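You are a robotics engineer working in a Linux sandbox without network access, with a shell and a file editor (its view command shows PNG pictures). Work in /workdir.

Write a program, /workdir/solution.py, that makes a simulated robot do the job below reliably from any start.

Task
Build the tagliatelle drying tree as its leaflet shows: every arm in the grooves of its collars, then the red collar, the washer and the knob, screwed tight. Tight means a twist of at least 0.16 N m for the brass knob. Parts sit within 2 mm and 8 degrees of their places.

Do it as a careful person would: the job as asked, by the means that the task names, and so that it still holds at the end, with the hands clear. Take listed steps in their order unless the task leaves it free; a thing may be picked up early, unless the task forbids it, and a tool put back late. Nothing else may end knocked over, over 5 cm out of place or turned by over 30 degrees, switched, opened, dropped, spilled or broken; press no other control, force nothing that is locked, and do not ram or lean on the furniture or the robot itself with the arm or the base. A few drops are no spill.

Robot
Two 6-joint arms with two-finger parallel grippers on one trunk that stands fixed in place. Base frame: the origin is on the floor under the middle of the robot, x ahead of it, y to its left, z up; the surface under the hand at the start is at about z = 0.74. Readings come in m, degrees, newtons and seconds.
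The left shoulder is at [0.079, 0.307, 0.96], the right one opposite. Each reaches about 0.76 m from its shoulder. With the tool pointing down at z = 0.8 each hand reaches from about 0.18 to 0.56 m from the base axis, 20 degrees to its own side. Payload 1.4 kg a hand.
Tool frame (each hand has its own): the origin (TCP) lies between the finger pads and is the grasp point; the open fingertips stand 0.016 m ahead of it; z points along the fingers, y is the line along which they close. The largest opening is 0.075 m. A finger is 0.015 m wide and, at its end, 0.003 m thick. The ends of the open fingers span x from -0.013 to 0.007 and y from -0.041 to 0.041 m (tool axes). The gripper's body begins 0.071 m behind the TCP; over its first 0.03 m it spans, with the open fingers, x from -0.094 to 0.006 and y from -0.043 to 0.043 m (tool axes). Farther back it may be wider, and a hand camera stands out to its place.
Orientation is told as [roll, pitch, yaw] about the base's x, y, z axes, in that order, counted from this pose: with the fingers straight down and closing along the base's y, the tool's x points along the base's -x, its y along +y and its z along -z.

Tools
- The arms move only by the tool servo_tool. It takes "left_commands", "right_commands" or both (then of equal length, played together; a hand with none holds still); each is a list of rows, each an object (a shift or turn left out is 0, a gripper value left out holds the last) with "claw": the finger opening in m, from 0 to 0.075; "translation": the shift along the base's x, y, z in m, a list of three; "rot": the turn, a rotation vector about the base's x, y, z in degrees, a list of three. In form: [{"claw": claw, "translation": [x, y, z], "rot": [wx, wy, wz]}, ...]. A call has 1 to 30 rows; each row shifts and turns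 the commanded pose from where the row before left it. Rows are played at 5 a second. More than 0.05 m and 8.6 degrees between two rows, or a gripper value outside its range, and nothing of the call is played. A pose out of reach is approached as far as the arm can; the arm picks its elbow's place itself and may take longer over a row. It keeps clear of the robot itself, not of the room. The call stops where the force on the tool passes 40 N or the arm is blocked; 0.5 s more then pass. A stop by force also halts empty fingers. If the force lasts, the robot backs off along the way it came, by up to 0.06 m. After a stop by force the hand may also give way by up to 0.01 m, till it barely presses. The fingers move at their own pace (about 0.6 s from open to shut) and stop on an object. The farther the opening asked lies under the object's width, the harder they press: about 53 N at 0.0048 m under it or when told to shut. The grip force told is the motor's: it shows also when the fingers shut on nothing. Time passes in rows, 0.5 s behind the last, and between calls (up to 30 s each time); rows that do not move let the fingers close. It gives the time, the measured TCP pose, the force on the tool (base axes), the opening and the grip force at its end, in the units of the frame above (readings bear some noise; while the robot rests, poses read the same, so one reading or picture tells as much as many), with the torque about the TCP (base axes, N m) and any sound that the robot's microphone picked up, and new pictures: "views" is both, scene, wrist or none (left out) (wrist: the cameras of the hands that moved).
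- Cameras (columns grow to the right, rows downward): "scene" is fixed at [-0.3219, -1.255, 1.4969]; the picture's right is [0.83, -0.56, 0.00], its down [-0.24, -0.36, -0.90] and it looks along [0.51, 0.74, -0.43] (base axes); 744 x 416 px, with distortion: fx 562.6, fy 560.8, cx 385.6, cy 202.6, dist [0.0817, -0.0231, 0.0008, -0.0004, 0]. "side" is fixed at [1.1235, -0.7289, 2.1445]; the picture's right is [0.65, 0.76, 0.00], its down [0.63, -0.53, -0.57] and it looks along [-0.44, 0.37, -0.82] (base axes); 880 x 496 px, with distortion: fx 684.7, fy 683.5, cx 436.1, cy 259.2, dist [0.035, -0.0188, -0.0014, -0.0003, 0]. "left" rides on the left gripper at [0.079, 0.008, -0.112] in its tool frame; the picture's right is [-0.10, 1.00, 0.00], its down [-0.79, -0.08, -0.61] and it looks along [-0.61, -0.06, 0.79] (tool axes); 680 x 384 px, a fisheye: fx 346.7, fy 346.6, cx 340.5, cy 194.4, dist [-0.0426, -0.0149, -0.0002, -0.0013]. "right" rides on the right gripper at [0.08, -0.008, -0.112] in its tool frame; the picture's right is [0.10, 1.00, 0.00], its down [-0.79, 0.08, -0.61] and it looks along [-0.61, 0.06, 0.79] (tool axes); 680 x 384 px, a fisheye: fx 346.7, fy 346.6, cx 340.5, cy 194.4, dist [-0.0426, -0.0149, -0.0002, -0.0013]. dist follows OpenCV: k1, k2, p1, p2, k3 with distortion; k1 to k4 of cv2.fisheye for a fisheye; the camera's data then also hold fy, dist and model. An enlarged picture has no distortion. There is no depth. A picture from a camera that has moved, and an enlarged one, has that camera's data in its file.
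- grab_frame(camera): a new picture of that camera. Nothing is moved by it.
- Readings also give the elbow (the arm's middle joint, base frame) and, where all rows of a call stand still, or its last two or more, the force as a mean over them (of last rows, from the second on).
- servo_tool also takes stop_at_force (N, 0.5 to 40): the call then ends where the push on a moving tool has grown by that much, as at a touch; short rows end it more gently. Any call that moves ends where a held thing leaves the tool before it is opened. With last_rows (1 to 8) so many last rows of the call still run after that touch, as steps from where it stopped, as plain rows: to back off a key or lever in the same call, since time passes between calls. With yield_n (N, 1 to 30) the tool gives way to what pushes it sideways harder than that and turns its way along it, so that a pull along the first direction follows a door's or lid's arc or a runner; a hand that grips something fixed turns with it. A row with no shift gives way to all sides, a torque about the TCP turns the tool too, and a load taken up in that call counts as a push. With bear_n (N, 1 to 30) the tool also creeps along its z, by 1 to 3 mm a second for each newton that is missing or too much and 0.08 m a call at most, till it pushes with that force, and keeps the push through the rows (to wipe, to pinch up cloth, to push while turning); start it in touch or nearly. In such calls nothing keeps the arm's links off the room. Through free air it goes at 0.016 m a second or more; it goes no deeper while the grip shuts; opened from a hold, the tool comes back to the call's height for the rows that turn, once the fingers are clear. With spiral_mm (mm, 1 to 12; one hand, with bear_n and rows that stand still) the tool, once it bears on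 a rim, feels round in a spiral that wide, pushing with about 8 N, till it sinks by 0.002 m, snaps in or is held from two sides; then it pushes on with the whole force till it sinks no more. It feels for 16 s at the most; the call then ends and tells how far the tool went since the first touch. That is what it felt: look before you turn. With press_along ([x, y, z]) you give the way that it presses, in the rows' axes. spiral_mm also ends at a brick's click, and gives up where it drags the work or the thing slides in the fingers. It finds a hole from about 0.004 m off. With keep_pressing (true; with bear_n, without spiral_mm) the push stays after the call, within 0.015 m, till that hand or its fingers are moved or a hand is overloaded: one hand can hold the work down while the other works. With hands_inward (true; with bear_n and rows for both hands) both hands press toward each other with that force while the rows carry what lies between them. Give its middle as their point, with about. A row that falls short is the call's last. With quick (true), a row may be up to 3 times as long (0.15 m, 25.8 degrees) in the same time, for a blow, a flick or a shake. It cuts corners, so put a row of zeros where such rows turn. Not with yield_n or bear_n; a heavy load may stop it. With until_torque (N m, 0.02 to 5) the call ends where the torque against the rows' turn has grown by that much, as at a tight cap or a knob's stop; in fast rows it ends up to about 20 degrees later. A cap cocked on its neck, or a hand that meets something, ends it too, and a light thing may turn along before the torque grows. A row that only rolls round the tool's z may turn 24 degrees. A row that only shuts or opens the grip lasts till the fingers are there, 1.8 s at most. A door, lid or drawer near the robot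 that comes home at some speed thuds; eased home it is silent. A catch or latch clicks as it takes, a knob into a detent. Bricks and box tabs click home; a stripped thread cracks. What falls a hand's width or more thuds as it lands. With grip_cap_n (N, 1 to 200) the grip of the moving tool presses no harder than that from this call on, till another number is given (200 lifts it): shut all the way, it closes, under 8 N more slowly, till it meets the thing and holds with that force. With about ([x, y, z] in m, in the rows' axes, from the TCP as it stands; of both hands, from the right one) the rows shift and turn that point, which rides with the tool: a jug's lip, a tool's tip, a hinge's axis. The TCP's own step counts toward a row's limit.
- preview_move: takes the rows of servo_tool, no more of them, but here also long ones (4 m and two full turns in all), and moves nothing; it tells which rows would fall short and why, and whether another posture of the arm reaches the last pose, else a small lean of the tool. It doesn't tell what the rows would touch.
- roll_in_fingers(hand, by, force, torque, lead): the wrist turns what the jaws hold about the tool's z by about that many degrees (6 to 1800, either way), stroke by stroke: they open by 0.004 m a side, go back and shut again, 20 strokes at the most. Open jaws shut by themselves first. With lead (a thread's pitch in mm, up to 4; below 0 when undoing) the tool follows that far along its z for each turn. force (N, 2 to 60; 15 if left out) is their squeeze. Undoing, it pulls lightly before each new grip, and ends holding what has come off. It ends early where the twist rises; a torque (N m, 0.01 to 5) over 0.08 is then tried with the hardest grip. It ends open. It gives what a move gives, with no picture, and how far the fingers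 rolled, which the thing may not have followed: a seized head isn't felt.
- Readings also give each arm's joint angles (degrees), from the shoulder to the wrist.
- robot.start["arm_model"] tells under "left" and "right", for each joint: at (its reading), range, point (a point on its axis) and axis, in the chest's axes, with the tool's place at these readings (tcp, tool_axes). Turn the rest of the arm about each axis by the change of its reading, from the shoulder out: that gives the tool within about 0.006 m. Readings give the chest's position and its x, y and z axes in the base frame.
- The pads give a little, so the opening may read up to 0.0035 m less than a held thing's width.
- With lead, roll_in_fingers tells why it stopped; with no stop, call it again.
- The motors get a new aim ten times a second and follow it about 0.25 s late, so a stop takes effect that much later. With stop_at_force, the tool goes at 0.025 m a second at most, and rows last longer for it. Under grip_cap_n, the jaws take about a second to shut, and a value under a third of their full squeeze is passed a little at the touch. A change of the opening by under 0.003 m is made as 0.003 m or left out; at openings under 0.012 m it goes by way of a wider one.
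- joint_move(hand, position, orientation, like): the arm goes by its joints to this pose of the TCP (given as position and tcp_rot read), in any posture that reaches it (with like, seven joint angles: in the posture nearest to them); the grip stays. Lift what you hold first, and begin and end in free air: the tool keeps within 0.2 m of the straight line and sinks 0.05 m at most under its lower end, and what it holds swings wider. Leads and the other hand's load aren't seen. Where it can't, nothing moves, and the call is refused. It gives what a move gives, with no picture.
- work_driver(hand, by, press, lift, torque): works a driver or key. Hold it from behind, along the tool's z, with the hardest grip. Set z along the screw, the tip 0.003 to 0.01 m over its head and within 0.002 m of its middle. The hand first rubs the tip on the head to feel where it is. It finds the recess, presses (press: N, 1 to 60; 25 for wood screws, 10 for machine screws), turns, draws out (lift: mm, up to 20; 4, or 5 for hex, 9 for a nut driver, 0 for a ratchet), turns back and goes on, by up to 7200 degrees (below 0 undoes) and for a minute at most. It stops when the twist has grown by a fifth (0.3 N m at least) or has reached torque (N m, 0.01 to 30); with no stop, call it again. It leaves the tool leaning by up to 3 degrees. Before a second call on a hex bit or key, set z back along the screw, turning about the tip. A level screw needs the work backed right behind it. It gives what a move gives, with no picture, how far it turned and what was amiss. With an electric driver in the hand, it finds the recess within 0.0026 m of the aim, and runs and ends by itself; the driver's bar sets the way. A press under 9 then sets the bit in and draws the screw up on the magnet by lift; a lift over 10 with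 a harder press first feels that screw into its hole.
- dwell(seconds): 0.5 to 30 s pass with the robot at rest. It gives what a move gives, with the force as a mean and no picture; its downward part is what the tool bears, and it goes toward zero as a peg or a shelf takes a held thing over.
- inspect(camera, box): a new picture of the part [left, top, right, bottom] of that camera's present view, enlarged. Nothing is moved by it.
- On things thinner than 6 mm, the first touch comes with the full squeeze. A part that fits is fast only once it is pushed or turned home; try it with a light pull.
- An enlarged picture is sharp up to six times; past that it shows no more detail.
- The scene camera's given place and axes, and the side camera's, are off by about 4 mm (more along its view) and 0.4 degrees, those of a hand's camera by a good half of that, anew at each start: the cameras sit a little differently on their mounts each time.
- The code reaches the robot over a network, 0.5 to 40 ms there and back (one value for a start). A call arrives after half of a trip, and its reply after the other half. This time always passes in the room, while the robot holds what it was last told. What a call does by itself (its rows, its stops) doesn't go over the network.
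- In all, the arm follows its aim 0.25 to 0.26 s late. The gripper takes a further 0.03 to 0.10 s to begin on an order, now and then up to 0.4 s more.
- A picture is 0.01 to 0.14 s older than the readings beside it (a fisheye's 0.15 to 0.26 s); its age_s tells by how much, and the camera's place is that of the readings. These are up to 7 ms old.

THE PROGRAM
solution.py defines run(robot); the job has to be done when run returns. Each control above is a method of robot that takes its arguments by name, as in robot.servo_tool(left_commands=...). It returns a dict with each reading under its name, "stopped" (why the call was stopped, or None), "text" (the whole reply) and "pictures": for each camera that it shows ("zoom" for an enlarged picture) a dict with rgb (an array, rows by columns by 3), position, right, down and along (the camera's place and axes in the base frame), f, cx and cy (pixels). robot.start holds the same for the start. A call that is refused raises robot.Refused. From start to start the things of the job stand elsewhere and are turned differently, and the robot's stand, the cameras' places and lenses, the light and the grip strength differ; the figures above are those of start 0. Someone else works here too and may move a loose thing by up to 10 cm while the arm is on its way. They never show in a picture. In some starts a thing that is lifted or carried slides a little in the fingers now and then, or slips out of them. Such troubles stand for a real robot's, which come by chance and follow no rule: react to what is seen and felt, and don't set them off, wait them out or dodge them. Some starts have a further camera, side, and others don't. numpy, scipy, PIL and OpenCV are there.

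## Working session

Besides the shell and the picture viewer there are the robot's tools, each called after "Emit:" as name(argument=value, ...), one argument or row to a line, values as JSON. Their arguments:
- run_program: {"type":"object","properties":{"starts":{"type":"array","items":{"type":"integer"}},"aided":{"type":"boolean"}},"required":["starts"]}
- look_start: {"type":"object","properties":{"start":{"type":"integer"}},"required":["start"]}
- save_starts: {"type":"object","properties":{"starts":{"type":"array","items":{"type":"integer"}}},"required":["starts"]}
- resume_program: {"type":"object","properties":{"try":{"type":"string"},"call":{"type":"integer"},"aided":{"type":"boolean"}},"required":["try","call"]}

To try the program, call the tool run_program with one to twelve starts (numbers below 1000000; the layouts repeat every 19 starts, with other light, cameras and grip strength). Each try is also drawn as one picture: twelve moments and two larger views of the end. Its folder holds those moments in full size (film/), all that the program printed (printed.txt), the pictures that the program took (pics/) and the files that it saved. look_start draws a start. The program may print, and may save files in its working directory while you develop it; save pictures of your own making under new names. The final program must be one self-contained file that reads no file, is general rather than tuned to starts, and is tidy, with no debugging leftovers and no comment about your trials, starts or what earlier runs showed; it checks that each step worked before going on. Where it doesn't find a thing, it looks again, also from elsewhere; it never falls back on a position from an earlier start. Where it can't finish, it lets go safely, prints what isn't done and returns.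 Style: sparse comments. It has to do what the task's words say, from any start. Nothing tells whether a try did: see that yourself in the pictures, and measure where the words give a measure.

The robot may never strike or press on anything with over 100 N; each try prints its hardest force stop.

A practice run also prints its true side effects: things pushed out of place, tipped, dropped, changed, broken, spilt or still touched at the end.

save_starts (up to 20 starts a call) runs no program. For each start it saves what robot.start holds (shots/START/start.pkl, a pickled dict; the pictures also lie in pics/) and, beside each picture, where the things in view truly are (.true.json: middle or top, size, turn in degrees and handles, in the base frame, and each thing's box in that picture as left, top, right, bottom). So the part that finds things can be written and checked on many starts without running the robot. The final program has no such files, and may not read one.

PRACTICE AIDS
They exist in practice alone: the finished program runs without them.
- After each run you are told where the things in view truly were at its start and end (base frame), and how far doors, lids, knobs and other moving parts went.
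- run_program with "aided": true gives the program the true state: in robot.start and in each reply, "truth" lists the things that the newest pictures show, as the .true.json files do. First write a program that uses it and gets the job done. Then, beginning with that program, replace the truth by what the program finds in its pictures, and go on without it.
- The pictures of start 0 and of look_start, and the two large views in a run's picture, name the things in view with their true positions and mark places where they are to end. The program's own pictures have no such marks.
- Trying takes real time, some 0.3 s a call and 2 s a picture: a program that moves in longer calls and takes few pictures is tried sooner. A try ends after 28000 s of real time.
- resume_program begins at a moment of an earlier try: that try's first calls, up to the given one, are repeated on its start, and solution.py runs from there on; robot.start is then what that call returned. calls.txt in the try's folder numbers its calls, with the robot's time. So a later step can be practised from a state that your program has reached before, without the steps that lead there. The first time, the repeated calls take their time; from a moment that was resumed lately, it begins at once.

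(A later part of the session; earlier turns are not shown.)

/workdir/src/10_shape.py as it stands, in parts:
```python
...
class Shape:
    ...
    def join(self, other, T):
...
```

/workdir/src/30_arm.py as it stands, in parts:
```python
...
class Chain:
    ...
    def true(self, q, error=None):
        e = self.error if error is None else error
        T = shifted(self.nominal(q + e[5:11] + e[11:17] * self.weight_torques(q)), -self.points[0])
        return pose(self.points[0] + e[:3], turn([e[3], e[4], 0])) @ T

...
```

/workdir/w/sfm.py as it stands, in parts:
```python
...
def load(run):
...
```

View /workdir/runs/011_start5/pics/003_zoom.png

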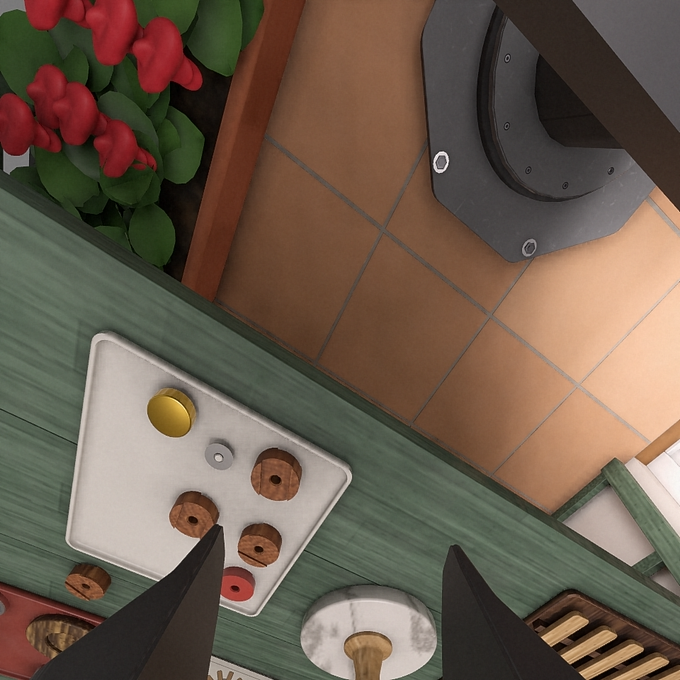

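```bash
cd /workdir; cat > w/gaps.py <<'EOF'
import json,glob,numpy as np
for s in range(19):
    T={}
    for f in glob.glob(f'shots/{s}/pics/*.true.json'):
        for t in json.load(open(f))['things']: T[(t['name'],tuple(t['centre']))]=t
    T=list(T.values());w=[t for t in T if 'washer' in t['name']][0];a=np.radians(w['yaw']+90)
    R=np.array([[np.cos(a),-np.sin(a)],[np.sin(a),np.cos(a)]]);c=np.array(w['centre'][:2])+R@[.072,0]
    if s<2: print([(t['name'],t['size'],t['foot_top_z']) for t in T if 'tray' in t['name'] or 'knob' in t['name']])
    P=[t for t in T if t['name'].split()[-1] in('collar','knob','washer')];out=[]
    for t in P:
        p=(np.array(t['centre'][:2])-c)@R*1e3;r=t['size'][0]*500
        g=np.abs(p)-[120,110]
        nb=min(np.hypot(*(np.array(t['centre'][:2])-u['centre'][:2]))*1e3-r-u['size'][0]*500 for u in P if u is not t)
        if (g<0).all():
            if g.max()+r>-16 or nb<14: out.append(f"{t['name'][:4]} in({-g[0]-r:.0f},{-g[1]-r:.0f}) nb{nb:.0f}")
        elif g.max()-r<16 or nb<14: out.append(f"{t['name'][:4]} OUT({g[0]-r:.0f},{g[1]-r:.0f}) nb{nb:.0f}")
    f=[t for t in T if 'foot' in t['name']][0];arms=[t['centre'][1] for t in T if t['name']=='drying arm']
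    print(s,'; '.join(out),'| foot-tray %.0f foot-arm %.0f'%(((f['centre'][:2]-c)@R)[1]*1e3-110,(min(arms)-f['centre'][1])*1e3))
EOF
python3 w/gaps.py
```

```text
[('brass knob', [0.034, 0.034, 0.023], [0.745, 0.768]), ('collar tray', [0.22, 0.24, 0.017], [0.74, 0.757])]
0 groo in(78,5) nb34; groo in(7,33) nb26; bras in(39,13) nb35 | foot-tray 153 foot-arm 154
[('brass knob', [0.034, 0.034, 0.023], [0.74, 0.763]), ('collar tray', [0.22, 0.24, 0.017], [0.74, 0.757])]
1 groo in(13,86) nb44; groo in(29,14) nb42; red  in(74,5) nb45 | foot-tray 131 foot-arm 157
2 groo in(45,6) nb52; bras OUT(-5,-50) nb69 | foot-tray 146 foot-arm 151
3  | foot-tray 150 foot-arm 139
4 bras in(4,41) nb29 | foot-tray 150 foot-arm 186
5 groo in(16,39) nb18; bras in(11,49) nb19 | foot-tray 135 foot-arm 173
6  | foot-tray 147 foot-arm 165
7 bras in(17,14) nb49 | foot-tray 117 foot-arm 158
8 groo in(46,11) nb47 | foot-tray 142 foot-arm 168
9 red  in(10,55) nb53; bras in(2,34) nb37 | foot-tray 150 foot-arm 152
10 red  in(24,5) nb35 | foot-tray 174 foot-arm 145
11 groo in(6,10) nb49; bras in(20,1) nb48 | foot-tray 118 foot-arm 184
12 groo OUT(-25,5) nb47; groo in(94,9) nb60; groo in(13,30) nb28; bras in(1,28) nb43 | foot-tray 135 foot-arm 170
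13 groo in(7,6) nb38; red  in(5,9) nb68; bras OUT(-5,-114) nb32 | foot-tray 145 foot-arm 159
14 groo OUT(14,-93) nb84; groo in(83,6) nb43; groo in(46,14) nb44; red  in(8,18) nb66; bras OUT(-5,-123) nb31 | foot-tray 165 foot-arm 140
15 groo in(15,88) nb27; bras in(-0,45) nb28 | foot-tray 183 foot-arm 147
16 groo in(35,4) nb45; bras in(15,44) nb23 | foot-tray 150 foot-arm 155
17 groo in(12,5) nb46 | foot-tray 129 foot-arm 178
18 groo in(86,7) nb41; bras in(-3,11) nb55 | foot-tray 129 foot-arm 180
```

```bash
cd /workdir; ls; ls w src runs; wc -l src/* w/*.py; cat src/00_head.py src/10_shape.py
```

```text
__pycache__
pics
runs
shots
solution.py
src
start0
w
runs:
002_start5
003_start17
004_start17
005_start17
005_start5
005_start8
006_start17
007_start5
007_start6
008_start17
008_start24
008_start36
008_start43
008_start55
008_start62
009_start5
010_start5
011_start5

src:
00_head.py
10_shape.py
20_view.py
30_arm.py
40_find.py

w:
a1.py
a2.py
ba.py
ba2.py
base.py
col.py
dev.py
e1.py
e2.py
e3.py
e4.py
e5.py
gaps.py
geo0.py
geo1.py
geo2.py
geo3.py
geo4.py
geofit.py
kfit.py
kfit2.py
kin.py
lib.py
m1.png
m2.png
mk.sh
mont.py
sfm.py
t1.py
tr.py
x1.py
x2.py
xc.py
  114 src/00_head.py
  131 src/10_shape.py
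  161 src/20_view.py
  206 src/30_arm.py
  115 src/40_find.py
   15 w/a1.py
    8 w/a2.py
   38 w/ba.py
   56 w/ba2.py
   39 w/base.py
   21 w/col.py
   29 w/dev.py
   20 w/e1.py
   24 w/e2.py
   23 w/e3.py
   30 w/e4.py
   24 w/e5.py
   18 w/gaps.py
   16 w/geo0.py
   20 w/geo1.py
   25 w/geo2.py
   52 w/geo3.py
   28 w/geo4.py
   66 w/geofit.py
   35 w/kfit.py
   44 w/kfit2.py
   57 w/kin.py
   19 w/lib.py
   18 w/mont.py
   72 w/sfm.py
   10 w/t1.py
   11 w/tr.py
   41 w/x1.py
   23 w/x2.py
   29 w/xc.py
 1638 total
"""Builds the tagliatelle drying tree.

Each arm is calibrated against the tree's foot with its own camera. Parts are
located by fitting their shapes to picture edges, on the table, in the fingers
and on the rod. Lengths are in metres, angles in radians.
"""
import cv2
import numpy as np
from scipy.spatial.transform import Rotation

MM = 1e-3
DEG = np.pi / 180
UP = np.array([0.0, 0.0, 1.0])
TABLE = 0.74

FOOT_RADIUS = 85 * MM
FIRST_SEAT = 116.5 * MM
ROD_TIP = 273 * MM
COLLAR_RADIUS = 21 * MM
GROOVE_WIDTH = 25 * MM
GROOVE_DEPTH = 3 * MM
TWIST = 30 * DEG
# Finger sections in mm: z, x on the camera's side, x on the far side, inner and outer face.
FINGER = [(-55, 6.3, -72.7, 5.0, 25.4), (-11.2, 5.8, -28.3, 0.6, 7.6), (15, 6.0, -6.4, 0.0, 2.75)]


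class Trouble(Exception):
    """The job cannot go on."""


# ---------------------------------------------------------------- poses

def turn(vector):
    return Rotation.from_rotvec(vector).as_matrix()


def turn_of(matrix):
    return Rotation.from_matrix(matrix).as_rotvec()


def pose(place=(0, 0, 0), axes=None):
    T = np.eye(4)
    T[:3, 3] = place
    if axes is not None:
        T[:3, :3] = axes
    return T


def upright(place, yaw=0.0):
    return pose(place, turn(UP * yaw))


def inverse(T):
    return pose(-T[:3, 3] @ T[:3, :3], T[:3, :3].T)


def apply(T, points):
    return np.asarray(points) @ T[:3, :3].T + T[:3, 3]


def nudged(T, step):
    """T shifted by step[:3] and turned by step[3:] about its own origin."""
    return pose(T[:3, 3] + step[:3], turn(step[3:]) @ T[:3, :3])


def shifted(T, shift):
    return pose(T[:3, 3] + shift, T[:3, :3])


def gap(A, B):
    """The step that takes B to A."""
    return np.r_[A[:3, 3] - B[:3, 3], turn_of(A[:3, :3] @ B[:3, :3].T)]


def lever(arm):
    """How a pose step at one point shows at a point that lies `arm` from it."""
    L = np.eye(6)
    L[:3, 3:] = np.cross(arm, np.eye(3))
    return L


def tool_axes(heading, lean):
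    """Fingers leaning from straight down toward the heading, closing level."""
    return turn(UP * heading) @ turn([0, -lean, 0]) @ np.diag([-1.0, 1.0, -1.0])


def flat(angle):
    return np.array([np.cos(angle), np.sin(angle), 0.0])


def bearing(vector):
    return np.arctan2(vector[1], vector[0])


def wrap(angle, period=np.pi):
    return (angle + period / 2) % period - period / 2


def yaw_of(T):
    return bearing(T[:3, 0])


def tilt_of(T):
    return np.arccos(np.clip(T[2, 2], -1, 1))


def length(v):
    return np.linalg.norm(v, axis=-1)


def unit(v):
    return v / (length(v)[..., None] + 1e-12)


# ---------------------------------------------------------------- shapes

def circle(radius, start=0.0, end=2 * np.pi, count=48):
    a = np.linspace(start, end, count, endpoint=end - start < 6)
    return radius * np.c_[np.cos(a), np.sin(a)]


class Shape:
    """Convex pieces, and the edges of theirs that can show in a picture."""

    def __init__(self):
        self.pieces = []
        self.edges = np.zeros((0, 4, 3))
        self.sharp = np.zeros(0, bool)

    def loft(self, rings):
        a = np.asarray(rings, float)
        b = np.roll(a, -1, 1)
        side = unit(np.cross(b[:-1] - a[1:], b[1:] - a[:-1]))
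        for k, faces in enumerate(side):
            normals = np.vstack([faces, UP, -UP])
            self.pieces.append((normals, (normals @ a[k:k + 2].reshape(-1, 3).T).max(1)))
        faces = np.concatenate([[0 * a[0] - UP], side, [0 * a[0] + UP]])
        self.add_edges(a, b, faces[:-1], faces[1:])
        self.add_edges(a[:-1], a[1:], np.roll(side, 1, 1), side)
        return self

    def add_edges(self, a, b, n1, n2, sharp=None):
        new = np.stack(np.broadcast_arrays(a, b, n1, n2), -2).reshape(-1, 4, 3)
        crease = (new[:, 2] * new[:, 3]).sum(1) < 0.45
        self.edges = np.vstack([self.edges, new])
        self.sharp = np.r_[self.sharp, crease | bool(sharp)]

    def prism(self, outline, low, high):
        return self.loft([np.c_[outline, np.full(len(outline), z)] for z in (low, high)])

    def turned(self, profile, count=48):
        return self.loft([np.c_[circle(r * MM, count=count), np.full(count, z * MM)] for r, z in profile])

    def hole(self, radius, z, facing=1):
        ring = np.c_[circle(radius, count=24), np.full(24, z)]
        self.add_edges(ring, np.roll(ring, -1, 0), UP * facing, UP * facing, sharp=True)
        return self

    def shoulders(self, low, high, yaw):
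        half = np.arccos(GROOVE_WIDTH / 2 / COLLAR_RADIUS)
        for a in (yaw + np.pi / 2, yaw - np.pi / 2):
            self.prism(circle(COLLAR_RADIUS, a - half, a + half, 15), low, high)
        return self

    def hides(self, points, eye, grow):
        hidden = np.zeros(len(points), bool)
        for normals, offsets in self.pieces:
            along = (eye - points) @ normals.T
            t = (offsets + grow - points @ normals.T) / np.where(along == 0, 1e-12, along)
            enter = np.where(along < 0, t, 0).max(1)
            leave = np.where(along >= 0, t, 1).min(1)
            hidden |= np.maximum(enter, 0) < np.minimum(leave, 1)
        return hidden

    def join(self, other, T):
        for normals, offsets in other.pieces:
            normals = normals @ T[:3, :3].T
            self.pieces.append((normals, offsets + normals @ T[:3, 3]))
        edges = other.edges @ T[:3, :3].T
        edges[:, :2] += T[:3, 3]
        self.edges, self.sharp = np.vstack([self.edges, edges]), np.r_[self.sharp, other.sharp]
        return self

    def outline(self, eye, count, in_view):
        """Visible edge points: places, directions, and outward normals (zero on creases)."""
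        a, b, n1, n2 = self.edges.transpose(1, 0, 2)
        front1, front2 = ((eye - a) * n1).sum(1) > 0, ((eye - a) * n2).sum(1) > 0
        rim = front1 != front2
        seen = length(np.cross(unit(a - eye), unit(b - eye))) * (rim | front1 & self.sharp)
        total = np.cumsum(seen)
        at = (np.arange(8 * count) + 0.5) / (8 * count) * total[-1]
        k = np.searchsorted(total, at)
        points = b[k] + (a[k] - b[k]) * ((total[k] - at) / (seen[k] + 1e-12))[:, None]
        keep = np.flatnonzero(in_view(points))
        keep = keep[::len(keep) // count + 1]
        keep = keep[~self.hides(points[keep], eye, -0.1 * MM)]
        return points[keep], unit(b - a)[k][keep], ((n1 + n2) * rim[:, None])[k][keep]


def collar_shape(height, grooved):
    top = height - GROOVE_DEPTH * grooved
    shape = Shape().prism(circle(COLLAR_RADIUS), GROOVE_DEPTH, top).shoulders(0, GROOVE_DEPTH, 0)
    shape.hole(5.7 * MM, top)
    return shape.shoulders(top, height, TWIST) if grooved else shape


def arm_shape():
    corners = [circle(6.2 * MM, k * np.pi / 2, (k + 1) * np.pi / 2, 5) + np.multiply(side, [123.8 * MM, 5.8 * MM])
               for k, side in enumerate([(1, 1), (-1, 1), (-1, -1), (1, -1)])]
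    return Shape().prism(np.vstack(corners), 0, 8 * MM).hole(4.6 * MM, 8 * MM)


def foot_shape(grooved):
    shape = Shape().turned([(85, 0), (85, 19.5), (84, 22), (81.5, 23)], 72)
    shape.turned([(30, 23), (30, 29), (19.3, 35.5), (14, 68), (16, 96), (21, 104.6), (21, FIRST_SEAT / MM)], 32)
    shape.turned([(4, FIRST_SEAT / MM), (4, 271.7), (2.7, 273)], 24)
    return shape.shoulders(FIRST_SEAT, FIRST_SEAT + GROOVE_DEPTH, 0) if grooved else shape


def finger_shape(opening):
    shape = Shape()
    for side in (1, -1):
        shape.loft([(np.array([[near, inner, z], [near, outer, z], [far, outer, z], [far, inner, z]]) * MM
                     + [0, opening / 2, 0])[::side] * [1, side, 1] for z, near, far, inner, outer in FINGER])
    shape.pieces.append((np.vstack([np.eye(3), -np.eye(3)]), np.array([9, 66, -54, 94, 66, 200]) * MM))
    return shape


class Kind:
    """A kind of part. Its origin is the middle of its underside; grip is where the TCP holds it."""

    def __init__(self, name, shape, width, height, rise, grip, squeeze, colour):
        self.name, self.shape, self.squeeze, self.colour = name, shape, squeeze, colour
        self.width, self.height, self.rise = width * MM, height * MM, rise * MM
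        self.grip = np.array([-grip[0], 0, grip[1]]) * MM


ARM = Kind("arm", arm_shape(), 24, 8, 5, (60, 11.5), 40, (0.2, 0.36))
COLLAR = Kind("collar", collar_shape(22 * MM, True), 42, 22, 19, (3, 21), 25, (0.4, 0.28))
RED = Kind("red collar", collar_shape(15 * MM, False), 42, 15, 15, (3, 20), 25, (0.8, 0.03))
WASHER = Kind("washer", Shape().turned([(12, 0), (12, 2)]).hole(4.3 * MM, 2 * MM), 24, 2, 2, (6, 9.8), 12, (0, 0))
KNOB = Kind("knob", Shape().turned([(10, 0), (10, 7)]).turned(
    [(14.3, 7), (16.2, 7.8), (17, 9.7), (17, 20.5), (16.5, 21.8), (15.2, 22.3)]), 34, 22.3, 22.3, (3, 23), 25, (0.19, 0.8))
STEPS = [ARM, COLLAR] * 5 + [ARM, RED, WASHER, KNOB]
FOOT, PLAIN_FOOT = foot_shape(True), foot_shape(False)
```

```bash
cd /workdir; cat src/20_view.py src/30_arm.py
```

```text
# ---------------------------------------------------------------- seeing

CONTRAST = np.array([[1 / 3, 2, 0], [1 / 3, -2, 1.5], [1 / 3, 0, -1.5]])


class View:
    """An enlarged hand-camera picture with the camera's pose."""

    def __init__(self, rgb, focal, centre, camera):
        self.rgb, self.focal, self.centre, self.camera = rgb, focal, np.asarray(centre), camera
        self.size = np.array(rgb.shape[1::-1])
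        smooth = cv2.GaussianBlur(rgb.astype(np.float32), (0, 0), 0.7) + 12
        self.tones = np.dstack([smooth, cv2.GaussianBlur(smooth, (0, 0), 4)])
        self.blockers = []

    @property
    def eye(self):
        return self.camera[:3, 3]

    def pixels(self, points):
        p = (points - self.eye) @ self.camera[:3, :3]
        return p[..., :2] / np.maximum(p[..., 2:], 1e-3) * self.focal + self.centre

    def inside(self, pixels, margin=3):
        return ((pixels > margin) & (pixels < self.size - margin)).all(-1)

    def sample(self, image, pixels):
        at = pixels.astype(np.float32)
        return cv2.remap(image, at[..., 0], at[..., 1], cv2.INTER_LINEAR, borderMode=cv2.BORDER_REPLICATE)

    def colours(self):
        """Log brightness about the picture's median, log red over green, log green over blue."""
        r, g, b = np.log(self.tones[..., :3] - 8).transpose(2, 0, 1)
        return g - np.median(g), r - g, g - b

    def clear(self, points, others=(), grow=0.7 * MM):
        free = self.inside(self.pixels(points))
        for shape, T in [*self.blockers, *others]:
            back = inverse(T)
            free[free] = ~shape.hides(apply(back, points[free]), apply(back, self.eye), grow)
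        return free

    def contour(self, shape, T, others=(), count=400):
        """Edge pixels of a shape at T, their normals, and their normal motion per pose step."""
        in_view = lambda points: self.inside(self.pixels(apply(T, points)))
        points, tangents, outward = shape.outline(apply(inverse(T), self.eye), count, in_view)
        points = apply(T, points)
        keep = self.clear(points, others)
        points, tangents, outward = points[keep], tangents[keep] @ T[:3, :3].T, outward[keep] @ T[:3, :3].T
        at = self.pixels(points)
        normal = unit(self.pixels(points + 1e-5 * tangents) - at)[:, ::-1] * [-1, 1]
        slope = np.stack([((self.pixels(points + 1e-6 * e) - at) * normal).sum(1) for e in np.eye(3)], 1) / 1e-6
        sign = np.where((slope * outward).sum(1) < 0, -1, 1)[:, None]
        slope = slope * sign
        return at, normal * sign, np.c_[slope, np.cross(points - T[:3, 3], slope)]

    def edge_strength(self, at, normal, reach):
        steps = np.arange(-reach - 1, reach + 2)[None, :, None] * normal[:, None]
        side = normal[:, None, ::-1] * [-1, 1]
        strip = np.mean([self.sample(self.tones, at[:, None] + steps + k * side) for k in (-3, -1.5, 0, 1.5, 3)], 0)
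        change = (strip[:, 2:, :3] - strip[:, :-2, :3]) / strip[:, 1:-1, 3:]
        return length(change @ CONTRAST) * self.inside(at[:, None] + steps[:, 1:-1], 1)


class Fit:
    """A pose with its information matrix; support is the share of the contour found in the picture."""

    def __init__(self, T, info=None, support=0.0, count=0):
        self.T, self.info, self.support, self.count = T, info, support, count


def spread(shift, tilt, yaw, height=None):
    """Pose covariance from deviations in mm and degrees."""
    return np.diag(np.square([shift * MM, shift * MM, (shift if height is None else height) * MM,
                              tilt * DEG, tilt * DEG, yaw * DEG]))


def edge_peaks(strength, keep=4):
    left, mid, right = strength[:, :-2], strength[:, 1:-1], strength[:, 2:]
    peak = np.where((mid > left) & (mid >= right), mid, 0)
    fine = np.clip(0.5 * (right - left) / np.maximum(2 * mid - left - right, 1e-6), -0.5, 0.5)
    k = np.argsort(-peak, 1)[:, :keep]
    peak = np.take_along_axis(peak, k, 1)
    weight = peak ** 2 / (peak ** 2 + 0.07 ** 2) * np.sqrt(peak / (peak[:, :1] + 1e-6))
    return k + np.take_along_axis(fine, k, 1) - (mid.shape[1] - 1) / 2, weight


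def search(view, shape, T, cov, others):
    """The pose within the spread cov whose contour lies best on edges."""
    at, normal, J = view.contour(shape, T, others, 250)
    if len(at) < 15:
        return T
    root = np.linalg.cholesky(cov)
    J = J @ root
    wide = np.percentile(length(J), 80)
    reach = int(np.clip(3 * wide, 6, 110))
    strength = view.edge_strength(at, normal, reach)
    strength = (strength ** 2 / (strength ** 2 + 0.15 ** 2)).astype(np.float32)
    rng = np.random.default_rng(0)
    tries = rng.normal(size=(4000, 6)) * 1.2
    stiff = J.T @ J / len(J)
    for blur in np.geomspace(np.clip(wide / 6, 1.5, 8), 1.2, 5):
        field = cv2.dilate(strength, np.ones((1, 2 * int(blur) + 1), np.uint8))
        field = cv2.GaussianBlur(field, (int(blur) * 4 + 1, 1), blur * 0.7)
        k = np.clip(np.rint(tries @ J.T).astype(int) + reach, 0, 2 * reach)
        score = field[np.arange(len(J)), k].mean(1) - 0.004 * (tries ** 2).sum(1)
        best = tries[np.argsort(-score)[:40]]
        jitter = np.linalg.cholesky(np.linalg.inv(stiff / (0.6 * blur) ** 2 + 6 * np.eye(6)))
        tries = np.vstack([best, np.repeat(best, 30, 0) + rng.normal(size=(1200, 6)) @ jitter.T])
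    return nudged(T, root @ best[0])


def fit(view, shape, guess, cov, others=(), start=None):
    """Locates a shape near a guessed pose."""
    T = search(view, shape, guess, cov, others) if start is None else start
    prior = np.linalg.inv(cov)
    for reach, widths in ((10, (4, 3, 2)), (6, (2, 1.5, 1.2)), (5, (1.2, 1, 1))):
        at, normal, J = view.contour(shape, T, others)
        if len(at) < 20:
            return Fit(guess, np.zeros((6, 6)))
        offsets, weights = edge_peaks(view.edge_strength(at, normal, reach))
        step, away = np.zeros(6), gap(T, guess)
        for width in np.repeat(widths, 2):
            miss = offsets - (J @ step)[:, None]
            like = weights * np.exp(-0.5 * (miss / width) ** 2)
            share = like / (like.sum(1, keepdims=True) + 0.25) * 0.3 / width ** 2
            info = (J * share.sum(1)[:, None]).T @ J
            step += np.linalg.solve(info + prior, J.T @ (share * miss).sum(1) - prior @ (away + step))
        T = nudged(T, step)
    return Fit(T, info, (weights * np.exp(-0.5 * (miss / 1.5) ** 2)).max(1).mean(), len(at))


def fit_widely(view, shape, guess, cov, others=(), good=0.7, tries=10):
    """Like fit, from several beginnings until one is good."""
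    best = fit(view, shape, guess, cov, others)
    draws = np.random.default_rng(1).multivariate_normal(np.zeros(6), cov, tries)
    for step in draws:
        if best.support > good:
            break
        T = fit(view, shape, nudged(guess, step), cov / 2, others).T
        other = fit(view, shape, guess, cov, others, search(view, shape, T, cov / 9, others))
        best = max(best, other, key=lambda f: f.support)
    return best


def fit_any_yaw(view, shape, guess, cov, others=(), period=np.pi):
    """Like fit, for a grooved part whose turn about its axis is unknown."""
    T = fit(view, shape, guess, cov, others).T
    turns = [T @ upright([0, 0, 0], a) for a in np.arange(0, period, 2.5 * DEG)]
    scores = []
    for S in turns:
        at, normal, _ = view.contour(shape, S, others, 500)
        strength = view.edge_strength(at, normal, 3).max(1) if len(at) else np.zeros(1)
        scores.append((strength ** 2 / (strength ** 2 + 0.1 ** 2)).mean())
    scores = np.array(scores)
    peaks = np.flatnonzero((scores >= np.roll(scores, 1)) & (scores >= np.roll(scores, -1)))
    fits = [fit(view, shape, pose(guess[:3, 3], guess[:3, :3] @ T[:3, :3].T @ turns[k][:3, :3]), cov, others, turns[k])
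            for k in peaks[np.argsort(-scores[peaks])[:3]]]
    return max(fits, key=lambda f: f.support)


# ---------------------------------------------------------------- arms

JOINTS = [0, 1, 3, 4, 5, 6]
DEAD_BAND = np.array([0.35, 1.0, 0.75, 0.6, 0.55, 0.6]) * DEG
BACKLASH = np.array([0.11, 0.04, 0.02, 0.02, 0.11, 0.08]) * DEG
# What the readings miss: base shift, base tilt, joint offsets, sag per N m, camera shift and turn.
ERROR_MEAN = np.r_[np.zeros(5), np.zeros(6), np.array([0, 0.03, 0, 0.35, 0.6, 0]) * DEG, np.zeros(6)]
ERROR_SPREAD = np.r_[[15 * MM] * 3, [1 * DEG] * 2, np.array([0.5, 0.7, 0.5, 3, 3, 3]) * DEG,
                     np.array([0.01, 0.03, 0.06, 0.12, 0.25, 0.01]) * DEG, [0.5 * MM] * 3, [0.2 * DEG] * 3]


class Chain:
    """An arm's kinematics, as read by the motors and as calibrated."""

    def __init__(self, model, chest):
        self.home = np.radians(model["at"])[JOINTS]
        self.low, self.high = np.radians(model["range"])[JOINTS].T + np.array([[2.5], [-2.5]]) * DEG
        self.points = np.array(model["point"])[JOINTS] + chest
        self.axes = unit(np.array(model["axis"])[JOINTS])
        self.tool = pose(np.add(model["tcp"], chest), turn(turn_of(np.transpose(model["tool_axes"]))))
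        self.error = ERROR_MEAN.copy()

    def links(self, q):
        R, t, axes, points = np.eye(3), np.zeros(3), [], []
        for axis, point, step in zip(self.axes, self.points, turn(self.axes * (q - self.home)[:, None])):
            axes.append(R @ axis)
            points.append(R @ point + t)
            R = R @ step
            t = points[-1] - R @ point
        return pose(t, R) @ self.tool, np.array(axes), np.array(points)

    def nominal(self, q):
        return self.links(q)[0]

    def jacobian(self, q):
        T, axes, points = self.links(q)
        return np.vstack([np.cross(axes, T[:3, 3] - points).T, axes.T])

    def weight_torques(self, q):
        T, axes, p = self.links(q)
        masses = np.array([0, 1.2, 1.0, 0.45, 0.4, 0.6])
        centres = np.vstack([(p[:4] + p[1:5]) / 2, p[5], apply(T, [-0.044, 0, -0.08])])
        moment = np.cumsum((masses[:, None] * centres)[::-1], 0)[::-1] - np.cumsum(masses[::-1])[::-1, None] * p
        return (axes * np.cross(moment, -9.81 * UP)).sum(1)

    def true(self, q, error=None):
        e = self.error if error is None else error
        T = shifted(self.nominal(q + e[5:11] + e[11:17] * self.weight_torques(q)), -self.points[0])
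        return pose(self.points[0] + e[:3], turn([e[3], e[4], 0])) @ T

    def solve(self, T, q=None):
        """Joint angles that truly give T, or None."""
        if q is None:
            q = np.array([bearing(T[:3, 3] - self.points[0]), 0.6, 1.6, 0.3, 1.57, 0])
        scale = np.array([1, 1, 1, 0.2, 0.2, 0.2])
        for _ in range(25):
            miss = gap(T, self.true(q)) * scale
            if length(miss) < 0.02 * MM:
                return q
            J = self.jacobian(q) * scale[:, None]
            step = np.linalg.solve(J.T @ J + 2e-5 * np.eye(6), J.T @ miss)
            q = np.clip(q + step * min(1, 0.4 / np.abs(step).max()), self.low, self.high)
        return None


class Hand:
    """One arm with its gripper and camera. Its commands make up for the joints' friction."""

    def __init__(self, robot, side):
        self.robot, self.side = robot, side
        self.chain = Chain(robot.start["arm_model"][side], np.array(robot.start["chest position"]))
        self.shoulder = self.chain.points[0]
        self.read(robot.start)
        self.lens = robot.start["pictures"][side]
        axes = np.transpose([self.lens[name] for name in ("right", "down", "along")])
        self.mount = inverse(self.reading) @ pose(self.lens["position"], turn(turn_of(axes)))
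        self.aim, self.goal = self.reading, self.q
        self.way = np.zeros(6)
        self.lag = np.array([-DEAD_BAND, DEAD_BAND])
        self.held = None

    def read(self, reply):
        value = lambda name: np.array(reply[f"{self.side}_{name}"], float)
        axes = Rotation.from_euler("xyz", value("tcp_rot"), degrees=True).as_matrix() @ tool_axes(0, 0)
        self.reading = pose(value("position"), axes)
        self.opening, self.force = float(value("opening")), value("force")
        q = np.radians(value("joint angles"))[JOINTS]
        weight = np.array([8, 8, 8, 0.8, 0.8, 0.8])
        J = self.chain.jacobian(q) * weight[:, None]
        self.q = q + np.linalg.solve(J.T @ J + np.eye(6), J.T @ (weight * gap(self.reading, self.chain.nominal(q))))

    @property
    def joints(self):
        return self.q - BACKLASH * self.way

    @property
    def tool(self):
        return self.chain.true(self.joints)

    def camera(self, tool, error=None):
        return tool @ nudged(self.mount, (self.chain.error if error is None else error)[17:])

    def radial(self, place):
        return bearing(place - self.shoulder)

    def play(self, rows, **options):
        for k in range(0, len(rows), 30):
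            reply = self.robot.servo_tool(**{self.side + "_commands": rows[k:k + 30]}, **options)
            self.read(reply)
            if reply["stopped"]:
                self.aim, self.goal = self.reading, self.q
                break
        return reply

    def rows_to(self, aim):
        step, self.aim = gap(aim, self.aim), aim
        count = int(max(length(step[:3]) / 0.048, length(step[3:]) / (8.3 * DEG))) + 1
        return [{"translation": (step[:3] / count).tolist(), "rot": np.degrees(step[3:] / count).tolist()}
                for _ in range(count)]

    def follow(self, path, rest=0, claw=None, free=True, **options):
        """Plays joint targets, one a row. A joint with next to no way to go is left inside its dead band."""
        path = np.array(path)
        anchor, rows = self.joints, []
        driven = np.abs(path - anchor).max(0) > 0.1 * DEG
        for q in path:
            away = driven & (np.abs(q - anchor) > 0.1 * DEG)
            self.way, anchor = np.where(away, np.sign(q - anchor), self.way), np.where(away, q, anchor)
            self.goal = np.where(driven, q + BACKLASH * self.way, self.q)
            lag = self.lag.mean(0) + np.diff(self.lag, axis=0)[0] / 2 * self.way * driven
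            rows += self.rows_to(self.chain.nominal(self.goal + lag))
        if claw is not None:
            rows[0]["claw"] = float(claw)
        reply = self.play(rows + [{"translation": [0, 0, 0]}] * rest, **options)
        if free and rest and not reply["stopped"]:
            short = np.clip(self.goal - self.q, -DEAD_BAND, DEAD_BAND) * driven
            self.lag[(self.way > 0).astype(int), np.arange(6)] += 0.6 * short
        return reply

    def path(self, poses):
        path, q = [], self.joints
        for T in poses:
            q = self.chain.solve(T, q)
            if q is None:
                raise Trouble(f"the {self.side} hand cannot reach {T[:3, 3].round(3)}")
            path.append(q)
        return path

    def move(self, *targets, speed=0.18, **options):
        """Goes in straight lines through the targets, easing out of the first row and into the last."""
        poses, T = [], self.tool
        for target in targets:
            step = gap(target, T)
            count = int(max(length(step[:3]), 0.3 * length(step[3:])) / (0.2 * speed)) + 1
            poses += [nudged(T, step * k / count) for k in range(1, count + 1)]
            T = target
        path = self.path(poses)
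        if length(step[:3]) / count > 0.008:
            path.insert(-1, 0.75 * path[-1] + 0.25 * (path[-2] if len(path) > 1 else self.joints))
        return self.follow(path, **options)

    def settle(self, target, shift=0.6 * MM, angle=0.6 * DEG, tries=5):
        goal = self.path([target])
        for _ in range(tries):
            miss = gap(target, self.tool)
            if length(miss[:3] * [1, 1, 0.5]) < shift and length(miss[3:]) < angle:
                return True
            self.follow(goal, rest=2)
        return False

    def offset(self, point, place):
        """The joint steps of shoulder and wrist that would bring a point of the tool to a place."""
        now, T = apply(self.tool, point), self.tool
        J = (lever(now - T[:3, 3]) @ self.chain.jacobian(self.joints))[:3]
        step = np.zeros(6)
        step[[1, 3, 4]] = np.linalg.solve(J[:, [1, 3, 4]], place - now)
        return step

    def line_up(self, point, place, within=0.13 * DEG, tries=10):
        """Sets the wrist so that lowering the shoulder alone takes a point of the tool to a place."""
        for _ in range(tries):
            step = self.offset(point, place) * [0, 0, 0, 1, 1, 0]
            if np.abs(step).max() < within:
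                return True
            self.follow([self.joints + step * (np.abs(step) >= within)], rest=2)
        return False

    def fingers(self, opening, force=None):
        cap = {} if force is None else {"grip_cap_n": force}
        return self.play([{"claw": float(opening)}], **cap)

    def look(self, points=None):
        """An enlarged picture around the points, or a wide one of what lies ahead of the fingers."""
        camera, box = self.camera(self.tool), [140, 0, 540, 60]
        if points is not None:
            p = apply(inverse(camera), points)
            angle = np.arctan2(length(p[:, :2]), p[:, 2])
            radius = self.lens["f"] * angle * np.polyval([*self.lens["dist"][::-1], 1], angle ** 2)
            at = unit(p[:, :2]) * radius[:, None] + [self.lens["cx"], self.lens["cy"]]
            low = np.clip(at.min(0), [60, 0], [540, 300])
            box = np.r_[low, np.clip(at.max(0), low + 60, [620, 384])].astype(int).tolist()
        picture = self.robot.inspect(camera=self.side, box=box)["pictures"]["zoom"]
        view = View(picture["rgb"], picture["f"], [picture["cx"], picture["cy"]], camera)
        view.joints = self.joints
        view.blockers = [(finger_shape(self.opening), self.tool)]
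        return view
```

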